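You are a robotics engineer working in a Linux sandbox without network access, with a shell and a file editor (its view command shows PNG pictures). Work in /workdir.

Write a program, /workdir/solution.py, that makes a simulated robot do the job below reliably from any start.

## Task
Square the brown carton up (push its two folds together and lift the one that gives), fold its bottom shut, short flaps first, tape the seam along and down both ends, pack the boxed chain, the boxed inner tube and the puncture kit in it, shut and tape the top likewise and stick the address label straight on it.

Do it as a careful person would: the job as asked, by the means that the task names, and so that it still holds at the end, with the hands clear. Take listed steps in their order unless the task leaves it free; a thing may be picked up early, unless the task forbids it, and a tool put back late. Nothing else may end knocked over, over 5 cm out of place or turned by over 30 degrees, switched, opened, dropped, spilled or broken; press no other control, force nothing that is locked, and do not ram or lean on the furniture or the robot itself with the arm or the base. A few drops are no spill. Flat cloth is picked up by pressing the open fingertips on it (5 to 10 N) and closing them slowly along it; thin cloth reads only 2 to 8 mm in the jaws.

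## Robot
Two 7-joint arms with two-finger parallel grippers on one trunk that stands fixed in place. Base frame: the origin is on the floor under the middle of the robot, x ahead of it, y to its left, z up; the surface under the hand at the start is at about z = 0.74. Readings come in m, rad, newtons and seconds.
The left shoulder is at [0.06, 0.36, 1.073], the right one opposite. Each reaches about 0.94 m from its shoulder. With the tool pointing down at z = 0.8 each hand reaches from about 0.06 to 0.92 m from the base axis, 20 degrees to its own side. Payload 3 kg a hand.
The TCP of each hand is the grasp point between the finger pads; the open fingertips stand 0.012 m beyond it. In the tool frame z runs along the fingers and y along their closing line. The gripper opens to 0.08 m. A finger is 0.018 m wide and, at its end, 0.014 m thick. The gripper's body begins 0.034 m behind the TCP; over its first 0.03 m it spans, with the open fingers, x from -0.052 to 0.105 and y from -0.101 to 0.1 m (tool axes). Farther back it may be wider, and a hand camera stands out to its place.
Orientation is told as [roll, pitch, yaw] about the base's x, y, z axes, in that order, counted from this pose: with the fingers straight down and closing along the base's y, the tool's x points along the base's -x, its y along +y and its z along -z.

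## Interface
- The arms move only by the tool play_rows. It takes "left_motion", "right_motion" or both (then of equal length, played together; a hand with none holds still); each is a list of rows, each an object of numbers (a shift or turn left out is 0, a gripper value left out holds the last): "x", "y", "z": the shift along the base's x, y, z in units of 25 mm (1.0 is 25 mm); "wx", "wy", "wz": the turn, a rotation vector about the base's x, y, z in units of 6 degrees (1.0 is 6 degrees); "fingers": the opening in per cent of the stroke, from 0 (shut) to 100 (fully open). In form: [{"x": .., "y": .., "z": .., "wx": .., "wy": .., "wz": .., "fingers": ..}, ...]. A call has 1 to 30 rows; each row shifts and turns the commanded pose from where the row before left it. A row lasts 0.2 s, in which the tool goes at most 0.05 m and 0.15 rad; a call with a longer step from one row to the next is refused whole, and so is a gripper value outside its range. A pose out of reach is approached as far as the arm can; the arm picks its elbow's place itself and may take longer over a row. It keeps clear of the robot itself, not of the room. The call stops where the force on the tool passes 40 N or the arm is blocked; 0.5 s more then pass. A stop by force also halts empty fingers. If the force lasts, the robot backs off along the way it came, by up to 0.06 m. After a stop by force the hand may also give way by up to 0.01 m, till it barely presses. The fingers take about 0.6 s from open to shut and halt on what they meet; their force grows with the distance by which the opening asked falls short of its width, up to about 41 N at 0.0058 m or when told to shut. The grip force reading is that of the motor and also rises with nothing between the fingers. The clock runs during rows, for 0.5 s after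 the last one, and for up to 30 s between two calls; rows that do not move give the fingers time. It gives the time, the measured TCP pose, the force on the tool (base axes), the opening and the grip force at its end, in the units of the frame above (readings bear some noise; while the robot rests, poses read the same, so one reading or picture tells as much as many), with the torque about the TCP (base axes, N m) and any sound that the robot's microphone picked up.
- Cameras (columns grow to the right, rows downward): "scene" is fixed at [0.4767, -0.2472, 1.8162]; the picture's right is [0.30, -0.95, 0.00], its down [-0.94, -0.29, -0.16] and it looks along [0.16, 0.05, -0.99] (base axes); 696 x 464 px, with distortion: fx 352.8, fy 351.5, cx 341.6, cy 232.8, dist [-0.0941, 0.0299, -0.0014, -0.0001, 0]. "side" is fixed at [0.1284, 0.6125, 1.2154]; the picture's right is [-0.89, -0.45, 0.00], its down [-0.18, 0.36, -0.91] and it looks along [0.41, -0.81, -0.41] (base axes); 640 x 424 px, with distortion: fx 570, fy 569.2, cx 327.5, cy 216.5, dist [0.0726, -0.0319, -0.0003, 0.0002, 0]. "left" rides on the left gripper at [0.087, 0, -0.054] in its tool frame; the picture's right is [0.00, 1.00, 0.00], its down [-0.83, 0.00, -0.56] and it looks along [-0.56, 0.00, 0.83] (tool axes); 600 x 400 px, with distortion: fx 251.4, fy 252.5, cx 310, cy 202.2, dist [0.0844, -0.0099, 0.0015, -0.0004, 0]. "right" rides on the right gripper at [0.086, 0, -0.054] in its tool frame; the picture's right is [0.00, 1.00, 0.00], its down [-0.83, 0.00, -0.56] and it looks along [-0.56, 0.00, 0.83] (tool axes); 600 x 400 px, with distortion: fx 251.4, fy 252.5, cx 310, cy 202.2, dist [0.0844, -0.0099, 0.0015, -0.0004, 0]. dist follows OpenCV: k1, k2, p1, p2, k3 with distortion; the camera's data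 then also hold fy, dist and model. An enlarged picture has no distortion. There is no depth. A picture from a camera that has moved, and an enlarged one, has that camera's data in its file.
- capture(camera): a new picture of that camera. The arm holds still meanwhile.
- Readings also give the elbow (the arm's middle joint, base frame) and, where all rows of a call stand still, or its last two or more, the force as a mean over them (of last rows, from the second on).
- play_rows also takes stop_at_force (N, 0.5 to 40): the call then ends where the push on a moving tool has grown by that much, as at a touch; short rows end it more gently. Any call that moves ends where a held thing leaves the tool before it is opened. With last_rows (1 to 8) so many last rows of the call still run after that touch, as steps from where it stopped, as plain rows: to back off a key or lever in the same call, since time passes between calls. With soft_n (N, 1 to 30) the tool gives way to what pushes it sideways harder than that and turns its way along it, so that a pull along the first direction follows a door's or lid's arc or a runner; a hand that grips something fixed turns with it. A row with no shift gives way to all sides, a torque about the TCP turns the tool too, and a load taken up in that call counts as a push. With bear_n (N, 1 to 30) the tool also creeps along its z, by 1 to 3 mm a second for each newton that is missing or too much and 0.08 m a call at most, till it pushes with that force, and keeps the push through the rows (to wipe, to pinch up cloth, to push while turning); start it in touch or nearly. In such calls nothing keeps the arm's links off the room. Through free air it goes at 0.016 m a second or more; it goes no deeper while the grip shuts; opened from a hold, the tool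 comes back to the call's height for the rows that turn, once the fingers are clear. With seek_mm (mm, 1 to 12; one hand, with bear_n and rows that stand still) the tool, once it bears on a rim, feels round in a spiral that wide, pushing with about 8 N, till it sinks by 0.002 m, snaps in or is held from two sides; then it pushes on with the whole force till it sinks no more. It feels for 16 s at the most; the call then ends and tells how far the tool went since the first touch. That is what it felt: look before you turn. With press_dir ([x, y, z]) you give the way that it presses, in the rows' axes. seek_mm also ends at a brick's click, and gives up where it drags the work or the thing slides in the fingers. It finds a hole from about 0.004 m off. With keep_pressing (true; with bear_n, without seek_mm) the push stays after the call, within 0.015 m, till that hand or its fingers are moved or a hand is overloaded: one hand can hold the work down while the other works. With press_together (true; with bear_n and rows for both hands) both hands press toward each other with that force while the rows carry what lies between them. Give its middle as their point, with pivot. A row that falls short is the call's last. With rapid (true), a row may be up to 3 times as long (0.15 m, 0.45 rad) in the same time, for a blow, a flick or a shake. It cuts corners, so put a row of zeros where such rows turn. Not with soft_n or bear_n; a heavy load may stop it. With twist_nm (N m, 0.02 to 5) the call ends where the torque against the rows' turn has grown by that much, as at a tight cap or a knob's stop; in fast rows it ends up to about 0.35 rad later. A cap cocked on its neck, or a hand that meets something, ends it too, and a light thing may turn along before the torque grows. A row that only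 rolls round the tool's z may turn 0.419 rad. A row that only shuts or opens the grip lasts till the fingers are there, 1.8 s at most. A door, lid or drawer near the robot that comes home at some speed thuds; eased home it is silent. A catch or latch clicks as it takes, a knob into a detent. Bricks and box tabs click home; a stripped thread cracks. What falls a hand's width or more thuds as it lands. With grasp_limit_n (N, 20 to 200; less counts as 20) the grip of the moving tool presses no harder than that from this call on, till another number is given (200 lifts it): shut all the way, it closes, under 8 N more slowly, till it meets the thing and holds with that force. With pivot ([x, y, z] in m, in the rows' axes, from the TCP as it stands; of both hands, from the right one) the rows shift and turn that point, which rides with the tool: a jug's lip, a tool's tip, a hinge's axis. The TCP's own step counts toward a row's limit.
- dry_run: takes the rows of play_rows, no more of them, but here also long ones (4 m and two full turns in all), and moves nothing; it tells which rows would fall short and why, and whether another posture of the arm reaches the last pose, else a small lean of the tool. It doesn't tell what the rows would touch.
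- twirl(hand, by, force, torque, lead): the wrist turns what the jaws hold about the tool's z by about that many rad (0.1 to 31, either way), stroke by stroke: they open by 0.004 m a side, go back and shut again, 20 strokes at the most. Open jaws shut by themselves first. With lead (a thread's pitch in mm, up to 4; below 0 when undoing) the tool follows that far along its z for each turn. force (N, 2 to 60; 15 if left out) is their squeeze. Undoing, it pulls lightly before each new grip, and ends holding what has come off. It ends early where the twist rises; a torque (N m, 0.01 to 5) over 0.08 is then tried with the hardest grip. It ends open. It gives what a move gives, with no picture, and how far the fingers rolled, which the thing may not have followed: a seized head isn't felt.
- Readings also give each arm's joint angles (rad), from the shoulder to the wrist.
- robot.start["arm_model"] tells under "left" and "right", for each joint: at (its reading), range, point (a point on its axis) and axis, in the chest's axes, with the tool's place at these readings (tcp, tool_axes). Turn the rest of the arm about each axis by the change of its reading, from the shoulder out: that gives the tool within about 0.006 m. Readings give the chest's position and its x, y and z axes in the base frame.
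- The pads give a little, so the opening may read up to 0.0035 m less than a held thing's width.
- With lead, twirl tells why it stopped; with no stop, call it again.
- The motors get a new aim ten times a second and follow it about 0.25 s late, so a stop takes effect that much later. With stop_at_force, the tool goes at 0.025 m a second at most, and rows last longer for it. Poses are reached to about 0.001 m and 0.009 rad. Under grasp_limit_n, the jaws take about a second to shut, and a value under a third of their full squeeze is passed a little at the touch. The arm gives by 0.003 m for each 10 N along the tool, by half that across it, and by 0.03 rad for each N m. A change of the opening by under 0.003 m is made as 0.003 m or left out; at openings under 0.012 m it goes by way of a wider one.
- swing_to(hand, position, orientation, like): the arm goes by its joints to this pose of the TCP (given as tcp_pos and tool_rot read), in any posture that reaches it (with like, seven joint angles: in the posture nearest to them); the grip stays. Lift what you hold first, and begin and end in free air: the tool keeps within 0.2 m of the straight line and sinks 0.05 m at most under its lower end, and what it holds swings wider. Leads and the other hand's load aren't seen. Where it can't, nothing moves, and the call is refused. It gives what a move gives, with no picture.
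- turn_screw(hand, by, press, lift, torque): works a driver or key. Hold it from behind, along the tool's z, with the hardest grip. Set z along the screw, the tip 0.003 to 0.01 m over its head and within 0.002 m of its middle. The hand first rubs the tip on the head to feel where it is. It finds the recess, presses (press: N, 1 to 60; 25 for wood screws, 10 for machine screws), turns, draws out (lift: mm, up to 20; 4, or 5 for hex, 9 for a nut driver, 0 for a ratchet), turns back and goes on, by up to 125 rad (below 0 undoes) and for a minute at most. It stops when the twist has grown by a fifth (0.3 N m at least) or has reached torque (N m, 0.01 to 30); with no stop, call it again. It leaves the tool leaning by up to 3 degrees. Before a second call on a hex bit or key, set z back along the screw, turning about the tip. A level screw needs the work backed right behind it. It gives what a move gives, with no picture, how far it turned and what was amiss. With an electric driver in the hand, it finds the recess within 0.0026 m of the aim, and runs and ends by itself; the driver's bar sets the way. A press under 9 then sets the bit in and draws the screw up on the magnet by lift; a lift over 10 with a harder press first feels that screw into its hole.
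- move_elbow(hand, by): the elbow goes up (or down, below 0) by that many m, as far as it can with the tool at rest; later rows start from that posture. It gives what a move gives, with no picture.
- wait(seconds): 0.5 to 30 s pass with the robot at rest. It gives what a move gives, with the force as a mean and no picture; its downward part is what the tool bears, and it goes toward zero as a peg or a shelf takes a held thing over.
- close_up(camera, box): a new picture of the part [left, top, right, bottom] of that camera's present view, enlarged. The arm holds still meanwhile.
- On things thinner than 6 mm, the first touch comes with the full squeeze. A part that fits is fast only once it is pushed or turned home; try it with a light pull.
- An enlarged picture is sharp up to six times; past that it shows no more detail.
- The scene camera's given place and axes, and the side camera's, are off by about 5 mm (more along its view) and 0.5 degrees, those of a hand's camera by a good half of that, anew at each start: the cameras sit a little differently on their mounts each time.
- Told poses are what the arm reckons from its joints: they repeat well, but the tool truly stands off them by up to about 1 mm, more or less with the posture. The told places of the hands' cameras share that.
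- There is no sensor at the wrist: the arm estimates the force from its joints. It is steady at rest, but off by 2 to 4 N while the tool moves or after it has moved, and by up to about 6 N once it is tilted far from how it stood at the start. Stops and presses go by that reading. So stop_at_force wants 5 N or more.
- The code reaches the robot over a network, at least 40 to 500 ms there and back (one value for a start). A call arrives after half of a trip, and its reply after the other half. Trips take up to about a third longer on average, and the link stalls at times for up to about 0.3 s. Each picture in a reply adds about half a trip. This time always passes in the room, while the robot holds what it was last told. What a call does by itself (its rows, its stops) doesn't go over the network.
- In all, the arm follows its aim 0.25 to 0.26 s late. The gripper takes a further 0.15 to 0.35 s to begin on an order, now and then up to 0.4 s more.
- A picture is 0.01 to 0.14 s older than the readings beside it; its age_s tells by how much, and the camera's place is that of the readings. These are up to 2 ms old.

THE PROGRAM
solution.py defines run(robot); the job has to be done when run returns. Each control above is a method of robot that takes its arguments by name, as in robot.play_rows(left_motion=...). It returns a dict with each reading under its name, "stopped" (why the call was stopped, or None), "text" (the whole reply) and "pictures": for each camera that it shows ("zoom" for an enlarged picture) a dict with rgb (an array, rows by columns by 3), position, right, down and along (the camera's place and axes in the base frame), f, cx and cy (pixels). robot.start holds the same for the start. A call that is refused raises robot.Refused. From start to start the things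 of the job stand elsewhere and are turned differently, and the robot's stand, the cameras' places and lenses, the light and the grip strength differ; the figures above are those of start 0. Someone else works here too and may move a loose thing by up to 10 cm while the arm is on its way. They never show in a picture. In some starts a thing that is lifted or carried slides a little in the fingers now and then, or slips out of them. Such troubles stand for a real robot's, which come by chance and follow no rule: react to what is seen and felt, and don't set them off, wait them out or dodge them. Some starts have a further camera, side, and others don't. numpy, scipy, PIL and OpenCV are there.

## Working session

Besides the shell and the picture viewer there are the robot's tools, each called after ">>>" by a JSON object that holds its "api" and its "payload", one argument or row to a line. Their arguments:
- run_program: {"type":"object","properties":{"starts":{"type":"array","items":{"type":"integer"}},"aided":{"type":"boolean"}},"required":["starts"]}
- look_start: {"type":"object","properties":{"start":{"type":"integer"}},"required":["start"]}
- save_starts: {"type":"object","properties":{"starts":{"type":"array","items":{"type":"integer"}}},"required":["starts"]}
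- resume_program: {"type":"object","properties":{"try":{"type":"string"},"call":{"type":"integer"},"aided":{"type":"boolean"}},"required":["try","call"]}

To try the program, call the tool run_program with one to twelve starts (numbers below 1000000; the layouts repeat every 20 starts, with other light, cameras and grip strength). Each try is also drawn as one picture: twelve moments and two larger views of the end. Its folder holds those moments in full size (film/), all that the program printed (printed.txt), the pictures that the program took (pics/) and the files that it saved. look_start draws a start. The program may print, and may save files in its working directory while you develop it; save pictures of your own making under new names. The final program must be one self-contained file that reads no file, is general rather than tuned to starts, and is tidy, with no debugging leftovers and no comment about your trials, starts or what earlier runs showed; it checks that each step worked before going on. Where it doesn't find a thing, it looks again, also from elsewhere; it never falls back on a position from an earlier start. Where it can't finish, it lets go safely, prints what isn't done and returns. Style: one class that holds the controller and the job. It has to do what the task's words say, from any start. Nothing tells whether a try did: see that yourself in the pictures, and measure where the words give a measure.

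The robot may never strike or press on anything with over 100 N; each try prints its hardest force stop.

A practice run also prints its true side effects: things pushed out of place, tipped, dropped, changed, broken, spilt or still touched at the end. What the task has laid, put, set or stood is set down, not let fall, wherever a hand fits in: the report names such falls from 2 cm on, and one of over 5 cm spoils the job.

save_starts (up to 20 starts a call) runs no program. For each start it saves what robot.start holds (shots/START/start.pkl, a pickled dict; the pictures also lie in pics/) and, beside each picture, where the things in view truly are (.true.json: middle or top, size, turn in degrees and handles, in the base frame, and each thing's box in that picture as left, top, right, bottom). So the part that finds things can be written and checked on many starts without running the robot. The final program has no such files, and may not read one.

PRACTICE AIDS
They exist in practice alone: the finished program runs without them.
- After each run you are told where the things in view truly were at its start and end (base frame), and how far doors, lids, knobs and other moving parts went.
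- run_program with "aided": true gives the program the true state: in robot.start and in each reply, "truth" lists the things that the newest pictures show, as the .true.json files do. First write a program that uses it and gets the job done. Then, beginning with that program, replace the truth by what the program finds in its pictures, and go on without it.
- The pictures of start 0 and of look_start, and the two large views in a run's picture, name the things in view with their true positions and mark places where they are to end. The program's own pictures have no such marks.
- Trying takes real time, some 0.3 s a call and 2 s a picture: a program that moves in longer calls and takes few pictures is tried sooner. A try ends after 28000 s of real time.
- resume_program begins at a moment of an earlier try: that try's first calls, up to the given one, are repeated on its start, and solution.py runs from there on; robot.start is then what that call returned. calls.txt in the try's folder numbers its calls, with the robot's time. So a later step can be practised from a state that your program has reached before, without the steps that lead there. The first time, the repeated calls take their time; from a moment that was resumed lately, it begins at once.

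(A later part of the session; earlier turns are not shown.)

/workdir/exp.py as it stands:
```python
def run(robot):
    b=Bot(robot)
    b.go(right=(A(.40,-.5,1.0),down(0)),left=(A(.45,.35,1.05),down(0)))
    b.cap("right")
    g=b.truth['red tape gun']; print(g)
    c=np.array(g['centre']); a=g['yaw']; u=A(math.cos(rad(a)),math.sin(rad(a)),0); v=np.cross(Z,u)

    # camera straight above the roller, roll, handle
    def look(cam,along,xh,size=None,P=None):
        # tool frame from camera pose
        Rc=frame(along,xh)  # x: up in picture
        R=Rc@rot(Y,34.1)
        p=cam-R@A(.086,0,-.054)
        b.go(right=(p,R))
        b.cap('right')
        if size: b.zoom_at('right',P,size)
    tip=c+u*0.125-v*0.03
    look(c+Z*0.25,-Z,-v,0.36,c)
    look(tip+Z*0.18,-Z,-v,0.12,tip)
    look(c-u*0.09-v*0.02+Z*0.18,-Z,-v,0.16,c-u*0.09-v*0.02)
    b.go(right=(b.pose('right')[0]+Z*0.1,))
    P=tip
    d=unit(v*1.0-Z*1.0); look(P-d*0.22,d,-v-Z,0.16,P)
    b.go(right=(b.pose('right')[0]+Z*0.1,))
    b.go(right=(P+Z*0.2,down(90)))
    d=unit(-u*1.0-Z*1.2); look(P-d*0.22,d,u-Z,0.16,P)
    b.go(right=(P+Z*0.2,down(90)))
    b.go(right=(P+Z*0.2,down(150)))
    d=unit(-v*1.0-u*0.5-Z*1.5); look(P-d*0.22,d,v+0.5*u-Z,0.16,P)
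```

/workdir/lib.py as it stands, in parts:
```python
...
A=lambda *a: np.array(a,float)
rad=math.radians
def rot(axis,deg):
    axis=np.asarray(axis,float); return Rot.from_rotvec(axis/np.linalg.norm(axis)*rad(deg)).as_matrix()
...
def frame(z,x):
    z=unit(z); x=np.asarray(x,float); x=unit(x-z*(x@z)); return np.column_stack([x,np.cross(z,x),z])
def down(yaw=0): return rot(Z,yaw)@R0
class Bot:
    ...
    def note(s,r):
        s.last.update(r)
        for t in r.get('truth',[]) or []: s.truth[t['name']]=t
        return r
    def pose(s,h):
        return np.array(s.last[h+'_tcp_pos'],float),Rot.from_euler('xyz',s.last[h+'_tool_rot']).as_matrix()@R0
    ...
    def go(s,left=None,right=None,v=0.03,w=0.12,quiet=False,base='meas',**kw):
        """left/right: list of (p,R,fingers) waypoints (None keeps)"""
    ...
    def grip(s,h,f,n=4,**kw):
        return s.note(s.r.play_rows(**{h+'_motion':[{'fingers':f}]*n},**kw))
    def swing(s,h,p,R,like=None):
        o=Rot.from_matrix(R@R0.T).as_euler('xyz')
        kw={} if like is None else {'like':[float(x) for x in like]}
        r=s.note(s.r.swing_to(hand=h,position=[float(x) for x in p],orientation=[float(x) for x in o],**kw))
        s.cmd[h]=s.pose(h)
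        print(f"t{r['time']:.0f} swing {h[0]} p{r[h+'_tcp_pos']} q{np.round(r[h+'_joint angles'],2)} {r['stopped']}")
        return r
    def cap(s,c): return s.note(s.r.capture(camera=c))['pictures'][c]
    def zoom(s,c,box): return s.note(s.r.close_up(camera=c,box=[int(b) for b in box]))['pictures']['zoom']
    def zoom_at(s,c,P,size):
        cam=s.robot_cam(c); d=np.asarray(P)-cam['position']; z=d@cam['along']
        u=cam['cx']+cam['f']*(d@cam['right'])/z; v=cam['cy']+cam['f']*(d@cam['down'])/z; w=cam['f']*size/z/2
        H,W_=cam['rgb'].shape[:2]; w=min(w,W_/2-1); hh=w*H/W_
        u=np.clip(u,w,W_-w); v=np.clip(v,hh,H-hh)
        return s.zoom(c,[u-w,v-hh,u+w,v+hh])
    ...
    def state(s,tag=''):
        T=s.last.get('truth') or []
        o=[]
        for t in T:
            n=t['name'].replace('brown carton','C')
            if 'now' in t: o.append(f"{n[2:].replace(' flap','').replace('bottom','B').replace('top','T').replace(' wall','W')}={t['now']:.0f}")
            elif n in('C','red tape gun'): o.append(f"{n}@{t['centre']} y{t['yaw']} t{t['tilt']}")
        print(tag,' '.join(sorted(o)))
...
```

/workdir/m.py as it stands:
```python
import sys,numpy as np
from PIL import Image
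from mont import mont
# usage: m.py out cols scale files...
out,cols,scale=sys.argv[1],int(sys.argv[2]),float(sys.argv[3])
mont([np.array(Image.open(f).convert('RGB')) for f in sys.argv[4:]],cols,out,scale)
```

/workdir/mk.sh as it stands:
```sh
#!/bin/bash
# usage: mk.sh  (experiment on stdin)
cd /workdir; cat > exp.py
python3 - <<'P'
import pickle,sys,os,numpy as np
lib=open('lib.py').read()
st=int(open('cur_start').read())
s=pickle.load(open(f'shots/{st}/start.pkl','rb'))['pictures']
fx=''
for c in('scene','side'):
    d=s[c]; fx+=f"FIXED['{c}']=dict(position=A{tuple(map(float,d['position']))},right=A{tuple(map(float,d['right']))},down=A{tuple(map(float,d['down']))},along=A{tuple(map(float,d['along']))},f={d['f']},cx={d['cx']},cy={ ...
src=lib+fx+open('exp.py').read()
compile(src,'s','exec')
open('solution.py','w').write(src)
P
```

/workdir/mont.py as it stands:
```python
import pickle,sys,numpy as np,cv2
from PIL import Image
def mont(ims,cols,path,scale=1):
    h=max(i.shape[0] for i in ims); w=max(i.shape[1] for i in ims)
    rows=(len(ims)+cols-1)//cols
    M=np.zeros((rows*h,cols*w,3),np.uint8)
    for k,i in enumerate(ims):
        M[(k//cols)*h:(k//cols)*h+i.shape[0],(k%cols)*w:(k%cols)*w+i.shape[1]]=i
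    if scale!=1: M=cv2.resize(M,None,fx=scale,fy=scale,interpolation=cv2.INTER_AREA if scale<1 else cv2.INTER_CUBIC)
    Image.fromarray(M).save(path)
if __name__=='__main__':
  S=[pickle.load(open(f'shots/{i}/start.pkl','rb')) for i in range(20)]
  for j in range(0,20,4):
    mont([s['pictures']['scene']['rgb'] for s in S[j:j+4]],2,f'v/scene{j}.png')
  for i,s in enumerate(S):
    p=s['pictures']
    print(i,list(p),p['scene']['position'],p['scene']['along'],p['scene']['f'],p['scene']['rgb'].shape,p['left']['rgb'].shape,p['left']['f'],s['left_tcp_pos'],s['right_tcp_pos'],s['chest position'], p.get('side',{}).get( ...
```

>>> {"api": "run_program", "payload": {
  "starts": [9],
  "aided": true
}}

```text
start 9: the program ran to its end; ended at 27 s after 25 calls; force stops 0; side effects: none; picture: runs/004_start9/film.png
truly, at the start (base frame, m): brown carton middle [0.471, -0.064, 0.742], turned -90.0 degrees; boxed chain middle [0.463, 0.204, 0.757], turned 2.0 degrees; brown carton inside top [0.431, -0.064, 0.818], turned -90.0 degrees; boxed inner tube middle [0.461, 0.284, 0.766], turned 2.0 degrees; puncture kit middle [0.466, 0.124, 0.756], turned 2.0 degrees; address label middle [0.669, -0.331, 0.815], turned -116.0 degrees; folded orange t-shirt middle [0.71, 0.307, 0.771], turned -89.0 degrees; label feeder middle [0.693, -0.343, 0.777], turned -116.0 degrees; folded orange t-shirt middle [0.718, 0.312, 0.75], turned -91.0 degrees; brown carton back top flap middle [0.554, -0.214, 0.751], turned to 0.0 degrees (shut 90.0, open 0.0); brown carton right top flap middle [0.55, -0.249, 0.744], turned to -0.0 degrees (shut 90.0, open 0.0); order tray middle [0.463, 0.204, 0.747], turned -88.0 degrees; brown carton back wall middle [0.47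, -0.214, 0.751], turned to 178.0 degrees (shut 90.0, open 0.0); brown carton right wall middle [0.47, -0.249, 0.744], turned to 2.0 degrees (shut 90.0, open 0.0); brown carton back bottom flap middle [0.386, -0.213, 0.751], turned to 0.0 degrees (shut 90.0, open 0.0); brown carton right bottom flap middle [0.39, -0.248, 0.744], turned to -0.0 degrees (shut 90.0, open 0.0)
truly, at the end (base frame, m): brown carton middle [0.471, -0.064, 0.742], turned -90.0 degrees; boxed chain middle [0.463, 0.204, 0.757], turned 2.0 degrees; brown carton inside top [0.431, -0.064, 0.818], turned -90.0 degrees; boxed inner tube middle [0.461, 0.284, 0.766], turned 2.0 degrees; puncture kit middle [0.466, 0.124, 0.756], turned 2.0 degrees; address label middle [0.669, -0.331, 0.815], turned -116.0 degrees; red tape gun middle [0.406, -0.515, 0.769], turned -98.0 degrees; order tray middle [0.463, 0.204, 0.747], turned -88.0 degrees; folded blue shorts middle [0.711, -0.61, 0.764], turned -89.0 degrees; folded blue shorts middle [0.717, -0.604, 0.748], turned -91.0 degrees; folded orange t-shirt middle [0.71, 0.307, 0.771], turned -89.0 degrees; folded orange t-shirt middle [0.718, 0.312, 0.75], turned -91.0 degrees; brown carton right bottom flap middle [0.39, -0.248, 0.744], turned to -0.0 degrees (shut 90.0, open 0.0); brown carton right wall middle [0.47, -0.249, 0.744], turned to 2.0 degrees (shut 90.0, open 0.0)
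truly, parts that move: brown carton back top flap turns from 90 (shut) to 0 (open) degrees: 0 at the start, 0 to 0 on the way, 0 at the end; brown carton right top flap turns from 90 (shut) to 0 (open) degrees: -0 at the start, -0 to -0 on the way, -0 at the end; brown carton back wall turns from 90 (shut) to 0 (open) degrees: 178 at the start, 178 to 178 on the way, 178 at the end; brown carton right wall turns from 90 (shut) to 0 (open) degrees: 2 at the start, 2 to 2 on the way, 2 at the end; brown carton back bottom flap turns from 90 (shut) to 0 (open) degrees: 0 at the start, 0 to 0 on the way, 0 at the end; brown carton right bottom flap turns from 90 (shut) to 0 (open) degrees: -0 at the start, -0 to -0 on the way, -0 at the end
t3 l p[0.4503 0.3505 1.0501] err[0.3 0.5 0.1] 0.1d F[0.7, -0.7, 0.6] gap0.08 q[ 0.06 -0.46 -0.03  2.6  -0.02  1.    0.04]
t3 r p[ 0.3994 -0.4998  1.0006] err[-0.6  0.2  0.6] 0.1d F[2.0, 1.3, 1.3] gap0.08 q[-0.16 -0.48 -0.23  2.74 -0.14  0.87 -0.28]
{'name': 'red tape gun', 'centre': [0.406, -0.515, 0.769], 'size': [0.307, 0.125, 0.058], 'yaw': -98.0, 'tilt': 0, 'foot_top_z': [0.74, 0.798], 'handles': [[0.401, -0.42, 0.769]]}
t5 r p[ 0.4472 -0.5206  0.9259] err[ 0.7  0.1 -0.2] 0.3d F[-0.1, 0.4, -0.3] gap0.08 q[-0.14  0.18 -0.2   2.21 -0.09  1.34 -0.17]
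t7 r p[ 0.3988 -0.6409  0.8562] err[-0.6 -0.6  0.1] 0.5d F[2.0, 0.5, 1.0] gap0.08 q[-0.29  0.35 -0.31  2.2  -0.16  1.14 -0.37]
t9 r p[ 0.4403 -0.4282  0.8567] err[1.  0.6 0.6] 0.4d F[0.0, -1.1, 1.0] gap0.08 q[-0.06  0.25 -0.11  2.34  0.    1.15 -0.04]
t11 r p[ 0.4404 -0.4287  0.9566] err[ 0.1 -0.5 -0.1] 0.1d F[-0.4, 1.6, -1.1] gap0.08 q[-0.06  0.04 -0.11  2.3  -0.02  1.4  -0.02]
t14 r p[ 0.2974 -0.6252  0.8881] err[-1.2  0.9  0.3] 0.4d F[2.6, 0.1, 0.7] gap0.08 q[-0.28 -0.27 -0.68  2.95 -0.1   0.27 -0.71]
t15 r p[ 0.2973 -0.6248  0.9879] err[-0.1  0.4 -0.2] 0.3d F[1.0, 0.7, -2.0] gap0.08 q[-0.45 -0.61 -0.49  2.88 -0.23  0.68 -0.57]
t19 r p[ 0.3596 -0.6358  0.9688] err[ 0.7 -1.2 -0.2] 0.6d F[0.5, 0.8, 0.4] gap0.08 q[ 0.05 -0.38 -0.82  2.64 -0.39  0.8  -2.04]
t20 r p[ 0.3517 -0.6843  0.8923] err[-0.3 -0.3 -0.5] 0.6d F[-0.2, -0.1, 1.6] gap0.08 q[ 0.24  0.05 -1.08  2.56  0.21  0.64 -2.44]
t22 r p[ 0.3592 -0.6343  0.9694] err[0.3 0.3 0.4] 0.4d F[0.4, -0.1, -0.8] gap0.08 q[ 0.11 -0.41 -0.88  2.64 -0.43  0.82 -2.  ]
t24 r p[ 0.359  -0.6344  0.9683] err[ 0.1  0.2 -0.7] 0.2d F[0.1, -1.2, 0.6] gap0.08 q[ 0.29 -0.52 -1.06  2.63 -0.6   0.88 -2.92]
t27 r p[ 0.3935 -0.6596  0.896 ] err[-0.9 -0.5  0.7] 0.1d F[0.7, -0.3, 0.7] gap0.08 q[ 0.99 -0.22 -1.76  2.53 -0.37  0.65 -3.  ]
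```

```bash
cd /workdir; d=$(ls -d runs/* | tail -1); ls $d/pics | grep png; python3 m.py v/a.png 2 1 $d/pics/*zoom.png
```

```text
000_left.png
000_right.png
000_scene.png
000_side.png
002_right.png
004_right.png
006_zoom.png
008_right.png
009_zoom.png
011_right.png
012_zoom.png
016_right.png
017_zoom.png
022_right.png
023_zoom.png
028_right.png
029_zoom.png
```

View /workdir/v/a.png

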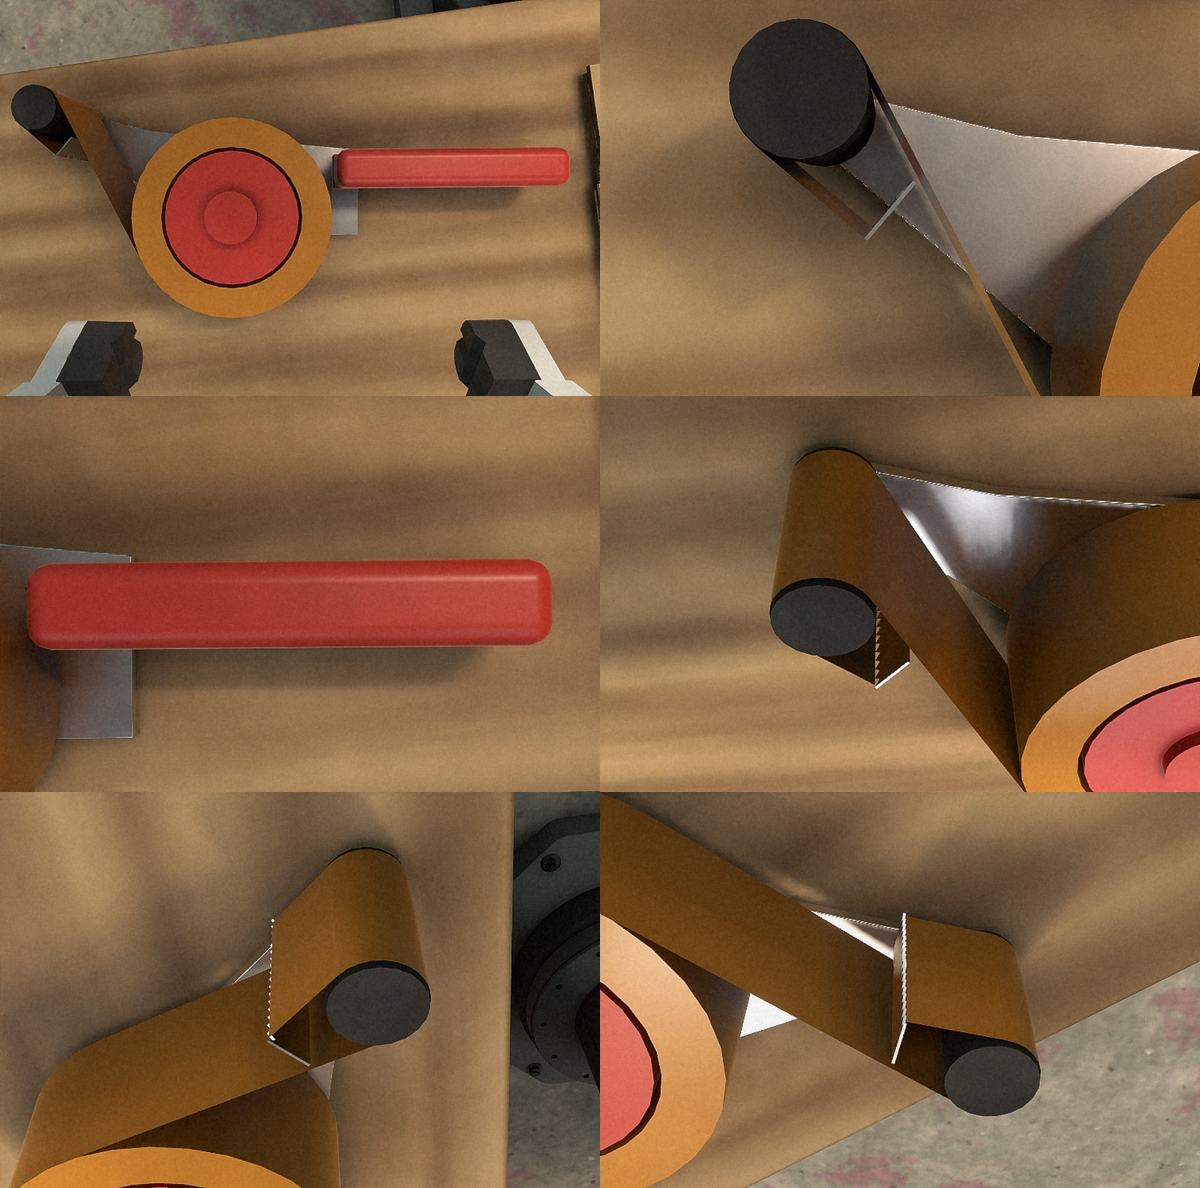

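```bash
cd /workdir; cat > vis.py <<'E'
import json,numpy as np,cv2
from PIL import Image
def load(path):
    path=path.replace('.png','')
    c=json.load(open(path+'.json')); c={k:(np.array(v,float) if isinstance(v,list) else v) for k,v in c.items()}
    c['rgb']=np.array(Image.open(path+'.png').convert('RGB')); return c
def Kd(c): return np.array([[c['f'],0,c['cx']],[0,c.get('fy',c['f']),c['cy']],[0,0,1.]]),np.array(c.get('dist',np.zeros(5)),float)
def ray(c,u,v):
    K,D=Kd(c); x,y=cv2.undistortPoints(np.array([[[u,v]]],float),K,D)[0,0]
    d=c['right']*x+c['down']*y+c['along']; return d/np.linalg.norm(d)
def onz(c,u,v,z):
    d=ray(c,u,v); return c['position']+d*(z-c['position'][2])/d[2]
def tri(obs):
    M=np.zeros((3,3));b=np.zeros(3)
    for c,u,v in obs:
        d=ray(c,u,v); P=np.eye(3)-np.outer(d,d); M+=P;b+=P@c['position']
    return np.linalg.solve(M,b)
def proj(c,P):
    P=np.asarray(P,float); d=P.reshape(-1,3)-c['position']; z=d@c['along']; x=d@c['right']/z;y=d@c['down']/z
    K,D=Kd(c); r=x*x+y*y; k=1+D[0]*r+D[1]*r*r+D[4]*r**3
    xx=x*k+2*D[2]*x*y+D[3]*(r+2*x*x); yy=y*k+D[2]*(r+2*y*y)+2*D[3]*x*y
    return np.stack([xx*K[0,0]+K[0,2],yy*K[1,1]+K[1,2]],-1).reshape(P.shape[:-1]+(2,))
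E
python3 - <<'E'
from vis import *
d='runs/004_start9/pics/'
c=[load(d+f'{n}_zoom') for n in('006','009','012','017','023','029')]
C=np.array([0.406,-0.515,0.74]); a=np.radians(-98); u=np.array([np.cos(a),np.sin(a),0]); v=np.cross([0,0,1],u)
g=lambda P:np.round([(P-C)@u,(P-C)@v,P[2]-.74],4)
print('roller top',g(tri([(c[0],34,107),(c[1],200,89),(c[3],222,224),(c[4],378,211),(c[5],392,288)])))
print('blade tip top',g(tri([(c[1],267,238),(c[3],277,291),(c[4],269,248),(c[5],305,233)])))
print('blade root top',g(tri([(c[1],314,183),(c[3],309,266),(c[4],309,272),(c[5],293,270)])))
print('roller r',np.linalg.norm(onz(c[1],129,89,.795)-onz(c[1],271,89,.795))/2)
for n,(k,x,y,z) in dict(roll=(0,231,217,.794),rollL=(0,132,217,.794),rollR=(0,332,217,.794),redL=(0,164,217,.794),hub=(0,231,218,.798),h0=(2,28,210,.78),h1=(2,551,206,.78),ha=(2,300,165,.78),hb=(2,300,251,.78),p1=(2,131,160,.743),p2=(2,133,341,.743),p3=(1,420,135,.743),p4=(1,290,103,.743),p5=(1,450,345,.743),ha0=(2,50,168,.78),ha1=(2,530,163,.78)).items(): print(n,g(onz(c[k],x,y,z)))
print('handle truth',g(np.array([0.401,-0.42,0.769])))
print('handle end',g(tri([(c[0],569,166),(c[2],551,206)])))
print('hub',g(tri([(c[0],231,218),(load(d+'002_right'),0,0)])))
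E
```

```text
roller top [ 0.1418 -0.0481  0.0556]
blade tip top [ 0.1303 -0.023   0.0554]
blade root top [ 0.1222 -0.0324  0.0553]
roller r 0.012117339627826405
roll [0.0371 0.0107 0.054 ]
rollL [0.0899 0.0108 0.054 ]
rollR [-0.0169  0.0106  0.054 ]
redL [0.0728 0.0108 0.054 ]
hub [0.0364 0.0111 0.058 ]
h0 [-0.0217 -0.0165  0.04  ]
h1 [-0.1524 -0.0177  0.04  ]
ha [-0.0898 -0.0279  0.04  ]
hb [-0.0898 -0.0064  0.04  ]
p1 [-0.038  -0.0312  0.003 ]
p2 [-0.0387  0.024   0.003 ]
p3 [ 0.0973 -0.0434  0.003 ]
p4 [ 0.127  -0.0507  0.003 ]
p5 [0.0903 0.0046 0.003 ]
ha0 [-0.0272 -0.027   0.04  ]
ha1 [-0.1472 -0.0284  0.04  ]
handle truth [-0.0934 -0.0182  0.029 ]
handle end [-0.1526 -0.0178  0.0395]
hub [-0.0028 -0.0475  0.3126]
```

```bash
cd /workdir; ./mk.sh <<'E'
def run(robot):
    b=Bot(robot)
    def lookpose(cam,along,xh):
        Rc=frame(along,xh); R=Rc@rot(Y,34.1); return cam-R@A(.087,0,-.054),R
    P=A(.5,-.15,1.0)
    b.go(right=(P,down(0)),left=(A(.5,.3,1.1),down(0)))
    b.go(left=lookpose(A(.5,.25,1.0),-Y,Z))
    b.zoom_at('left',P+Z*.07,0.45)
    b.zoom_at('left',P+Z*.02,0.2)
    b.go(right=(P,down(90)))
    b.zoom_at('left',P+Z*.07,0.45)
    b.zoom_at('left',P+Z*.02,0.2)
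    b.grip('right',0)
    b.zoom_at('left',P+Z*.02,0.2)
    b.go(right=(P,down(-90)))
    b.zoom_at('left',P+Z*.07,0.45)
E
```

```text
(no output)
```

>>> {"api": "run_program", "payload": {
  "starts": [9]
}}

```text
start 9: the program ran to its end; ended at 22 s after 11 calls; force stops 0; side effects: none; picture: runs/005_start9/film.png
truly, at the start (base frame, m): brown carton middle [0.471, -0.064, 0.742], turned -90.0 degrees; boxed chain middle [0.463, 0.204, 0.757], turned 2.0 degrees; brown carton inside top [0.431, -0.064, 0.818], turned -90.0 degrees; boxed inner tube middle [0.461, 0.284, 0.766], turned 2.0 degrees; puncture kit middle [0.466, 0.124, 0.756], turned 2.0 degrees; address label middle [0.669, -0.331, 0.815], turned -116.0 degrees; folded orange t-shirt middle [0.71, 0.307, 0.771], turned -89.0 degrees; label feeder middle [0.693, -0.343, 0.777], turned -116.0 degrees; folded orange t-shirt middle [0.718, 0.312, 0.75], turned -91.0 degrees; brown carton back top flap middle [0.554, -0.214, 0.751], turned to 0.0 degrees (shut 90.0, open 0.0); brown carton right top flap middle [0.55, -0.249, 0.744], turned to -0.0 degrees (shut 90.0, open 0.0); order tray middle [0.463, 0.204, 0.747], turned -88.0 degrees; brown carton back wall middle [0.47, -0.214, 0.751], turned to 178.0 degrees (shut 90.0, open 0.0); brown carton right wall middle [0.47, -0.249, 0.744], turned to 2.0 degrees (shut 90.0, open 0.0); brown carton back bottom flap middle [0.386, -0.213, 0.751], turned to 0.0 degrees (shut 90.0, open 0.0); brown carton right bottom flap middle [0.39, -0.248, 0.744], turned to -0.0 degrees (shut 90.0, open 0.0)
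truly, at the end (base frame, m): brown carton middle [0.471, -0.064, 0.742], turned -90.0 degrees; boxed chain middle [0.463, 0.204, 0.757], turned 2.0 degrees; brown carton inside top [0.431, -0.064, 0.818], turned -90.0 degrees; boxed inner tube middle [0.461, 0.284, 0.766], turned 2.0 degrees; puncture kit middle [0.466, 0.124, 0.756], turned 2.0 degrees; address label middle [0.669, -0.331, 0.815], turned -116.0 degrees; order tray middle [0.463, 0.204, 0.747], turned -88.0 degrees; brown carton back wall middle [0.47, -0.214, 0.751], turned to 178.0 degrees (shut 90.0, open 0.0); brown carton back top flap middle [0.554, -0.214, 0.751], turned to 0.0 degrees (shut 90.0, open 0.0); brown carton right wall middle [0.47, -0.249, 0.744], turned to 2.0 degrees (shut 90.0, open 0.0); brown carton front top flap middle [0.555, -0.064, 0.742], turned to 0.0 degrees (shut 90.0, open 0.0); brown carton right top flap middle [0.55, -0.249, 0.744], turned to -0.0 degrees (shut 90.0, open 0.0); brown carton left wall middle [0.471, -0.029, 0.748], turned to 2.0 degrees (shut 90.0, open 0.0); brown carton back bottom flap middle [0.386, -0.213, 0.751], turned to 0.0 degrees (shut 90.0, open 0.0); brown carton left top flap middle [0.551, -0.029, 0.748], turned to 0.0 degrees (shut 90.0, open 0.0); brown carton front bottom flap middle [0.387, -0.063, 0.742], turned to 0.0 degrees (shut 90.0, open 0.0)
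truly, parts that move: brown carton back top flap turns from 90 (shut) to 0 (open) degrees: 0 at the start, 0 to 0 on the way, 0 at the end; brown carton right top flap turns from 90 (shut) to 0 (open) degrees: -0 at the start, -0 to -0 on the way, -0 at the end; brown carton back wall turns from 90 (shut) to 0 (open) degrees: 178 at the start, 178 to 178 on the way, 178 at the end; brown carton right wall turns from 90 (shut) to 0 (open) degrees: 2 at the start, 2 to 2 on the way, 2 at the end; brown carton back bottom flap turns from 90 (shut) to 0 (open) degrees: 0 at the start, 0 to 0 on the way, 0 at the end; brown carton right bottom flap turns from 90 (shut) to 0 (open) degrees: -0 at the start, -0 to -0 on the way, -0 at the end; brown carton front top flap turns from 90 (shut) to 0 (open) degrees: 0 at the start, 0 to 0 on the way, 0 at the end; brown carton left wall turns from 90 (shut) to 0 (open) degrees: 2 at the start, 2 to 2 on the way, 2 at the end
t3 l p[0.5009 0.2993 1.1003] err[ 0.9 -0.7  0.3] 0.0d F[-0.6, 0.9, -0.3] gap0.08 q[ 0.11 -0.33  0.03  2.35  0.01  1.12  0.13]
t3 r p[ 0.501  -0.1504  0.9996] err[ 1.  -0.4 -0.4] 0.0d F[1.7, -1.3, -0.8] gap0.08 q[ 0.22 -0.09  0.22  2.37  0.02  0.86  0.43]
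t8 l p[0.4996 0.1567 0.9573] err[-0.4  0.2 -0.9] 0.4d F[-8.7, 2.5, 4.7] gap0.08 q[-0.1   0.66  0.06  2.27  1.64  2.13  0.24]
t13 r p[ 0.4987 -0.1484  0.9998] err[-1.3  1.6 -0.2] 0.2d F[0.4, -0.7, -0.6] gap0.08 q[ 0.29 -0.09  0.16  2.37  0.02  0.86 -1.13]
t22 r p[ 0.4994 -0.1482  0.9996] err[-0.6  1.8 -0.4] 0.4d F[-0.6, 0.0, 0.7] gap0.0 q[ 1.99 -0.8  -1.41  2.3  -0.87  1.19 -3.65]
```

```bash
cd /workdir; d=$(ls -d runs/* | tail -1); ls $d/pics | grep zoom.png; python3 m.py v/a.png 2 1 $d/pics/*zoom.png
```

```text
004_zoom.png
005_zoom.png
007_zoom.png
008_zoom.png
011_zoom.png
014_zoom.png
```

View /workdir/v/a.png

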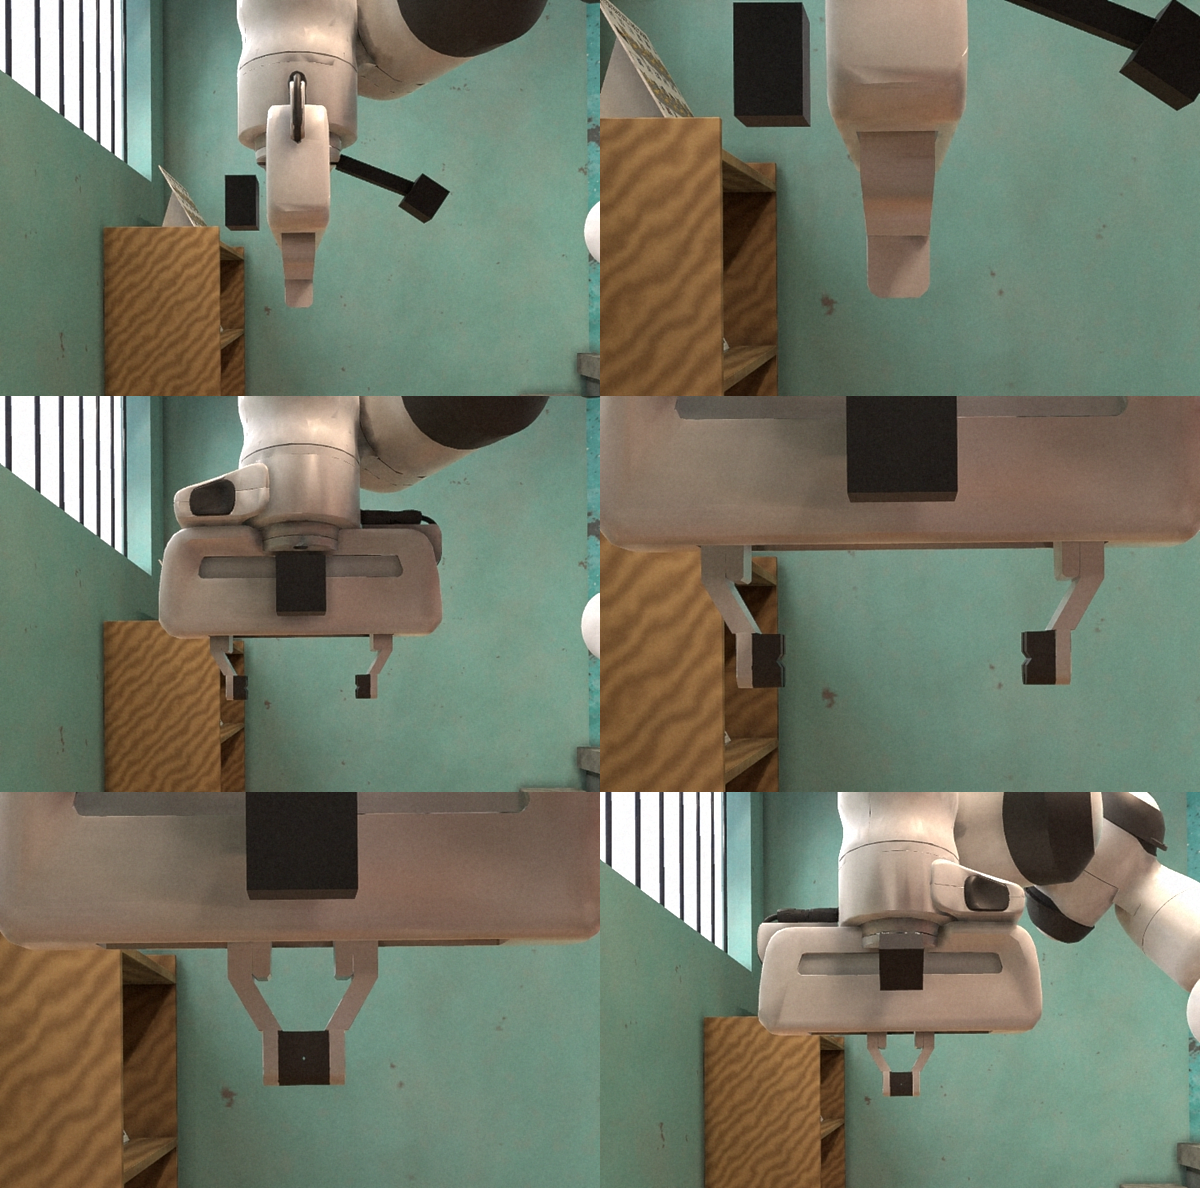

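```bash
cd /workdir; ./mk.sh <<'E'
def run(robot):
    b=Bot(robot)
    b.go(right=(A(.35,-.5,1.0),down(45)),left=(A(.35,.4,1.0),down(-45)),quiet=True)
    b.cap('scene'); b.state()
    c=A(.471,-.064,.74); u=-Y
    L=c-u*.11; Rf=c+u*.26; H=c+u*.11
    RL=rot(X,-15)@down(-90); RR=rot(X,15)@down(90)
    tipL=lambda P,R=RL:(P-R@A(-.009,0,.012),R)   # inner lower corner of the finger
    tipR=lambda P,R=RR:(P-R@A(-.009,0,.012),R)
    b.go(left=tipL(L-u*.012+Z*.1)+(60,),right=tipR(Rf+u*.015+Z*.1)+(60,),quiet=True)
    b.go(left=tipL(L-u*.012+Z*.006),right=tipR(Rf+u*.015+Z*.006))
    b.go(left=tipL(L-u*.004+Z*.006),v=.005)
    b.go(right=tipR(Rf-u*.01+Z*.006),v=.003,stop_at_force=8); b.state()
    b.zoom_at('side',c+u*.07,0.5)
    for a in (5,10,20,35,50):
        b.go(right=tipR(H+(u*math.cos(rad(a))+Z*math.sin(rad(a)))*.15-u*0.002+Z*0.002),v=.01); b.state(a)
    b.zoom_at('side',c+u*.07,0.5)
    b.cap('scene')
    b.go(right=(b.pose('right')[0]+u*.06,),v=.01); b.state('rel')
    b.note(robot.wait(seconds=3)); b.state('3s')
E
```

```text
(no output)
```

>>> {"api": "run_program", "payload": {
  "starts": [9],
  "aided": true
}}

```text
start 9: the program ran to its end; ended at 24 s after 16 calls; force stops 1, the hardest at 40 N; side effects: parcel tray is still touched; picture: runs/006_start9/film.png
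truly, at the start (base frame, m): brown carton middle [0.471, -0.064, 0.742], turned -90.0 degrees; boxed chain middle [0.463, 0.204, 0.757], turned 2.0 degrees; brown carton inside top [0.431, -0.064, 0.818], turned -90.0 degrees; boxed inner tube middle [0.461, 0.284, 0.766], turned 2.0 degrees; puncture kit middle [0.466, 0.124, 0.756], turned 2.0 degrees; address label middle [0.669, -0.331, 0.815], turned -116.0 degrees; folded orange t-shirt middle [0.71, 0.307, 0.771], turned -89.0 degrees; label feeder middle [0.693, -0.343, 0.777], turned -116.0 degrees; folded orange t-shirt middle [0.718, 0.312, 0.75], turned -91.0 degrees; brown carton back top flap middle [0.554, -0.214, 0.751], turned to 0.0 degrees (shut 90.0, open 0.0); brown carton right top flap middle [0.55, -0.249, 0.744], turned to -0.0 degrees (shut 90.0, open 0.0); order tray middle [0.463, 0.204, 0.747], turned -88.0 degrees; brown carton back wall middle [0.47, -0.214, 0.751], turned to 178.0 degrees (shut 90.0, open 0.0); brown carton right wall middle [0.47, -0.249, 0.744], turned to 2.0 degrees (shut 90.0, open 0.0); brown carton back bottom flap middle [0.386, -0.213, 0.751], turned to 0.0 degrees (shut 90.0, open 0.0); brown carton right bottom flap middle [0.39, -0.248, 0.744], turned to -0.0 degrees (shut 90.0, open 0.0)
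truly, at the end (base frame, m): brown carton middle [0.47, -0.055, 0.742], turned -90.0 degrees; boxed chain middle [0.464, 0.198, 0.757], turned 2.0 degrees; brown carton inside top [0.43, -0.055, 0.818], turned -90.0 degrees; boxed inner tube middle [0.461, 0.278, 0.766], turned 2.0 degrees; puncture kit middle [0.467, 0.118, 0.756], turned 2.0 degrees; address label middle [0.669, -0.331, 0.815], turned -116.0 degrees; brown carton left wall middle [0.47, -0.02, 0.748], turned to 2.0 degrees (shut 90.0, open 0.0); brown carton left top flap middle [0.55, -0.02, 0.748], turned to 0.0 degrees (shut 90.0, open 0.0); brown carton left bottom flap middle [0.39, -0.02, 0.748], turned to 0.0 degrees (shut 90.0, open 0.0); order tray middle [0.464, 0.198, 0.747], turned -88.0 degrees; brown carton front top flap middle [0.554, -0.055, 0.742], turned to 0.0 degrees (shut 90.0, open 0.0); brown carton front bottom flap middle [0.386, -0.055, 0.742], turned to 0.0 degrees (shut 90.0, open 0.0); brown carton right wall middle [0.47, -0.241, 0.744], turned to 2.0 degrees (shut 90.0, open 0.0); brown carton right top flap middle [0.55, -0.24, 0.744], turned to -0.0 degrees (shut 90.0, open 0.0); brown carton right bottom flap middle [0.39, -0.24, 0.744], turned to -0.0 degrees (shut 90.0, open 0.0); brown carton back wall middle [0.47, -0.205, 0.751], turned to 178.0 degrees (shut 90.0, open 0.0)
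truly, parts that move: brown carton back top flap turns from 90 (shut) to 0 (open) degrees: 0 at the start, 0 to 0 on the way, 0 at the end; brown carton right top flap turns from 90 (shut) to 0 (open) degrees: -0 at the start, -0 to -0 on the way, -0 at the end; brown carton back wall turns from 90 (shut) to 0 (open) degrees: 178 at the start, 178 to 178 on the way, 178 at the end; brown carton right wall turns from 90 (shut) to 0 (open) degrees: 2 at the start, 2 to 2 on the way, 2 at the end; brown carton back bottom flap turns from 90 (shut) to 0 (open) degrees: 0 at the start, 0 to 0 on the way, 0 at the end; brown carton right bottom flap turns from 90 (shut) to 0 (open) degrees: -0 at the start, -0 to -0 on the way, -0 at the end; brown carton left wall turns from 90 (shut) to 0 (open) degrees: 2 at the start, 2 to 2 on the way, 2 at the end; brown carton left bottom flap turns from 90 (shut) to 0 (open) degrees: 0 at the start, 0 to 0 on the way, 0 at the end
, 0.769] y-98.0 t0 right B=-0 right T=-0 rightW=2
STOP stopped in row 4 (left hand): the force on the tool passed its limit at 40 N (the readings are from after the stop); the commanded pose is now the measured one
t8 l p[0.4726 0.0704 0.7685] err[ 1.6  0.6 13.2] 0.3d F[1.0, 0.2, 1.7] gap0.048 q[ 0.58  0.48  0.08  2.36  0.86  0.22 -1.76]
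t8 r p[ 0.4713 -0.3514  0.7672] err[ 0.3 -0.6 11.9] 0.3d F[1.8, -0.2, -0.1] gap0.048 q[ 0.45  0.39 -0.38  2.54  1.1   0.46 -2.52]
t10 l p[0.4732 0.0643 0.7675] err[ 2.2  2.5 12.2] 1.0d F[0.0, 11.3, 34.6] gap0.0481 q[ 0.6   0.49  0.06  2.34  0.83  0.24 -1.72]
t12 r p[ 0.4711 -0.3264  0.7559] err[ 0.1 -0.6  0.6] 0.3d F[-0.1, -1.1, 1.4] gap0.048 q[ 0.46  0.43 -0.32  2.52  1.17  0.43 -2.52]
 C@[0.47, -0.055, 0.744] y-90.0 t1 back T=0 backW=178 front T=0 left B=0 left T=0 leftW=2 right B=-0 right T=-0 rightW=2
t13 r p[ 0.471  -0.3335  0.7642] err[ 0.  -0.3 -0.1] 0.5d F[-0.3, 0.3, -0.5] gap0.048 q[ 0.46  0.4  -0.34  2.53  1.15  0.43 -2.52]
5 C@[0.47, -0.055, 0.742] y-90.0 t0 backW=178 front B=0 front T=0 left B=0 left T=0 leftW=2 right B=-0 right T=-0 rightW=2
t14 r p[ 0.4711 -0.3311  0.7771] err[ 0.1  0.4 -0.2] 0.2d F[-1.0, -1.2, -0.3] gap0.048 q[ 0.48  0.36 -0.36  2.55  1.08  0.44 -2.45]
10 C@[0.47, -0.055, 0.742] y-90.0 t0 backW=178 front B=0 front T=0 left B=0 left T=0 leftW=2 right B=-0 right T=-0 rightW=2
t16 r p[ 0.4702 -0.3249  0.8025] err[-0.8 -0.1 -0.1] 0.2d F[0.3, 0.4, -1.2] gap0.048 q[ 0.52  0.26 -0.4   2.59  0.96  0.45 -2.34]
20 C@[0.47, -0.055, 0.742] y-90.0 t0 backW=178 front B=0 front T=0 left B=0 left T=0 leftW=2 right B=-0 right T=-0 rightW=2
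t17 r p[ 0.4713 -0.3064  0.8367] err[ 0.3  0.3 -0.6] 0.5d F[0.4, -2.2, -0.6] gap0.048 q[ 0.58  0.14 -0.44  2.63  0.77  0.46 -2.14]
35 C@[0.47, -0.055, 0.742] y-90.0 t0 backW=178 front B=0 front T=0 left B=0 left T=0 leftW=2 right B=-0 right T=-0 rightW=2
t18 r p[ 0.4709 -0.281   0.8666] err[-0.1 -0.8  0.4] 0.4d F[0.3, -0.4, -0.7] gap0.048 q[ 0.62  0.04 -0.44  2.66  0.64  0.48 -1.97]
50 C@[0.47, -0.055, 0.742] y-90.0 t0 backW=178 front B=0 front T=0 left B=0 left T=0 leftW=2 right B=-0 right T=-0 rightW=2
t21 r p[ 0.4711 -0.341   0.8677] err[0.2 0.  1.1] 0.1d F[0.5, 1.4, 0.6] gap0.048 q[ 0.53  0.03 -0.51  2.66  0.59  0.52 -2.08]
rel C@[0.47, -0.055, 0.742] y-90.0 t0 backW=178 front B=0 front T=0 left B=0 left T=0 leftW=2 right B=-0 right T=-0 rightW=2
3s C@[0.47, -0.055, 0.742] y-90.0 t0 backW=178 front B=0 front T=0 left B=0 left T=0 leftW=2 right B=-0 right T=-0 rightW=2
```

```bash
cd /workdir; cat > z.sh <<'E'
#!/bin/bash
cd /workdir; d=$(ls -d runs/* | tail -1); python3 m.py v/a.png ${1:-2} ${2:-1} $d/pics/*zoom.png; echo $d; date
E
chmod +x z.sh; ./z.sh
```

```text
runs/006_start9
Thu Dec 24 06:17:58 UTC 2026
```

View /workdir/v/a.png

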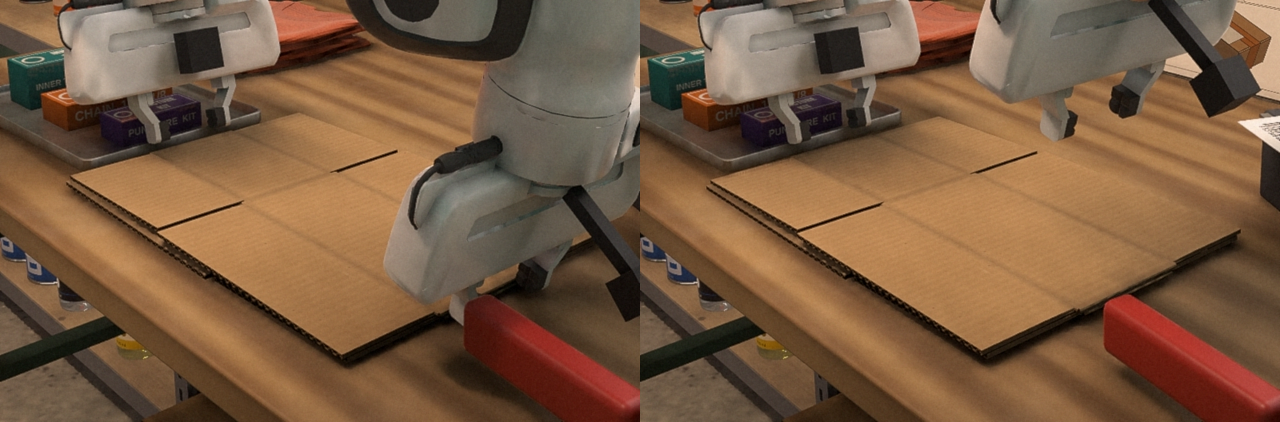

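```bash
cd /workdir; cat >> vis.py <<'E'
def ortho(c,x0,x1,y0,y1,z,res):
    xs=np.arange(x1,x0,-res); ys=np.arange(y1,y0,-res)
    P=np.stack(np.broadcast_arrays(xs[:,None],ys[None,:],z),-1); uv=proj(c,P).astype(np.float32)
    return cv2.remap(c['rgb'],uv[...,0],uv[...,1],cv2.INTER_LINEAR)
E
python3 - <<'E'
from vis import *
from mont import mont
ims=[]
for i in range(20):
    c=load(f'shots/{i}/pics/000_scene'); im=ortho(c,.2,1.2,-.85,.55,.745,.004)
    for x in np.arange(.4,1.2,.2): cv2.line(im,(0,int((1.2-x)/.004)),(8,int((1.2-x)/.004)),(255,255,0))
    for y in np.arange(-.8,.5,.2): cv2.line(im,(int((.55-y)/.004),0),(int((.55-y)/.004),8 if abs(y)>.01 else 20),(255,255,0))
    cv2.putText(im,str(i),(10,240),0,.7,(0,255,0),2)
    ims.append(im)
mont(ims,4,'v/a.png')
E
```

```text
(no output)
```

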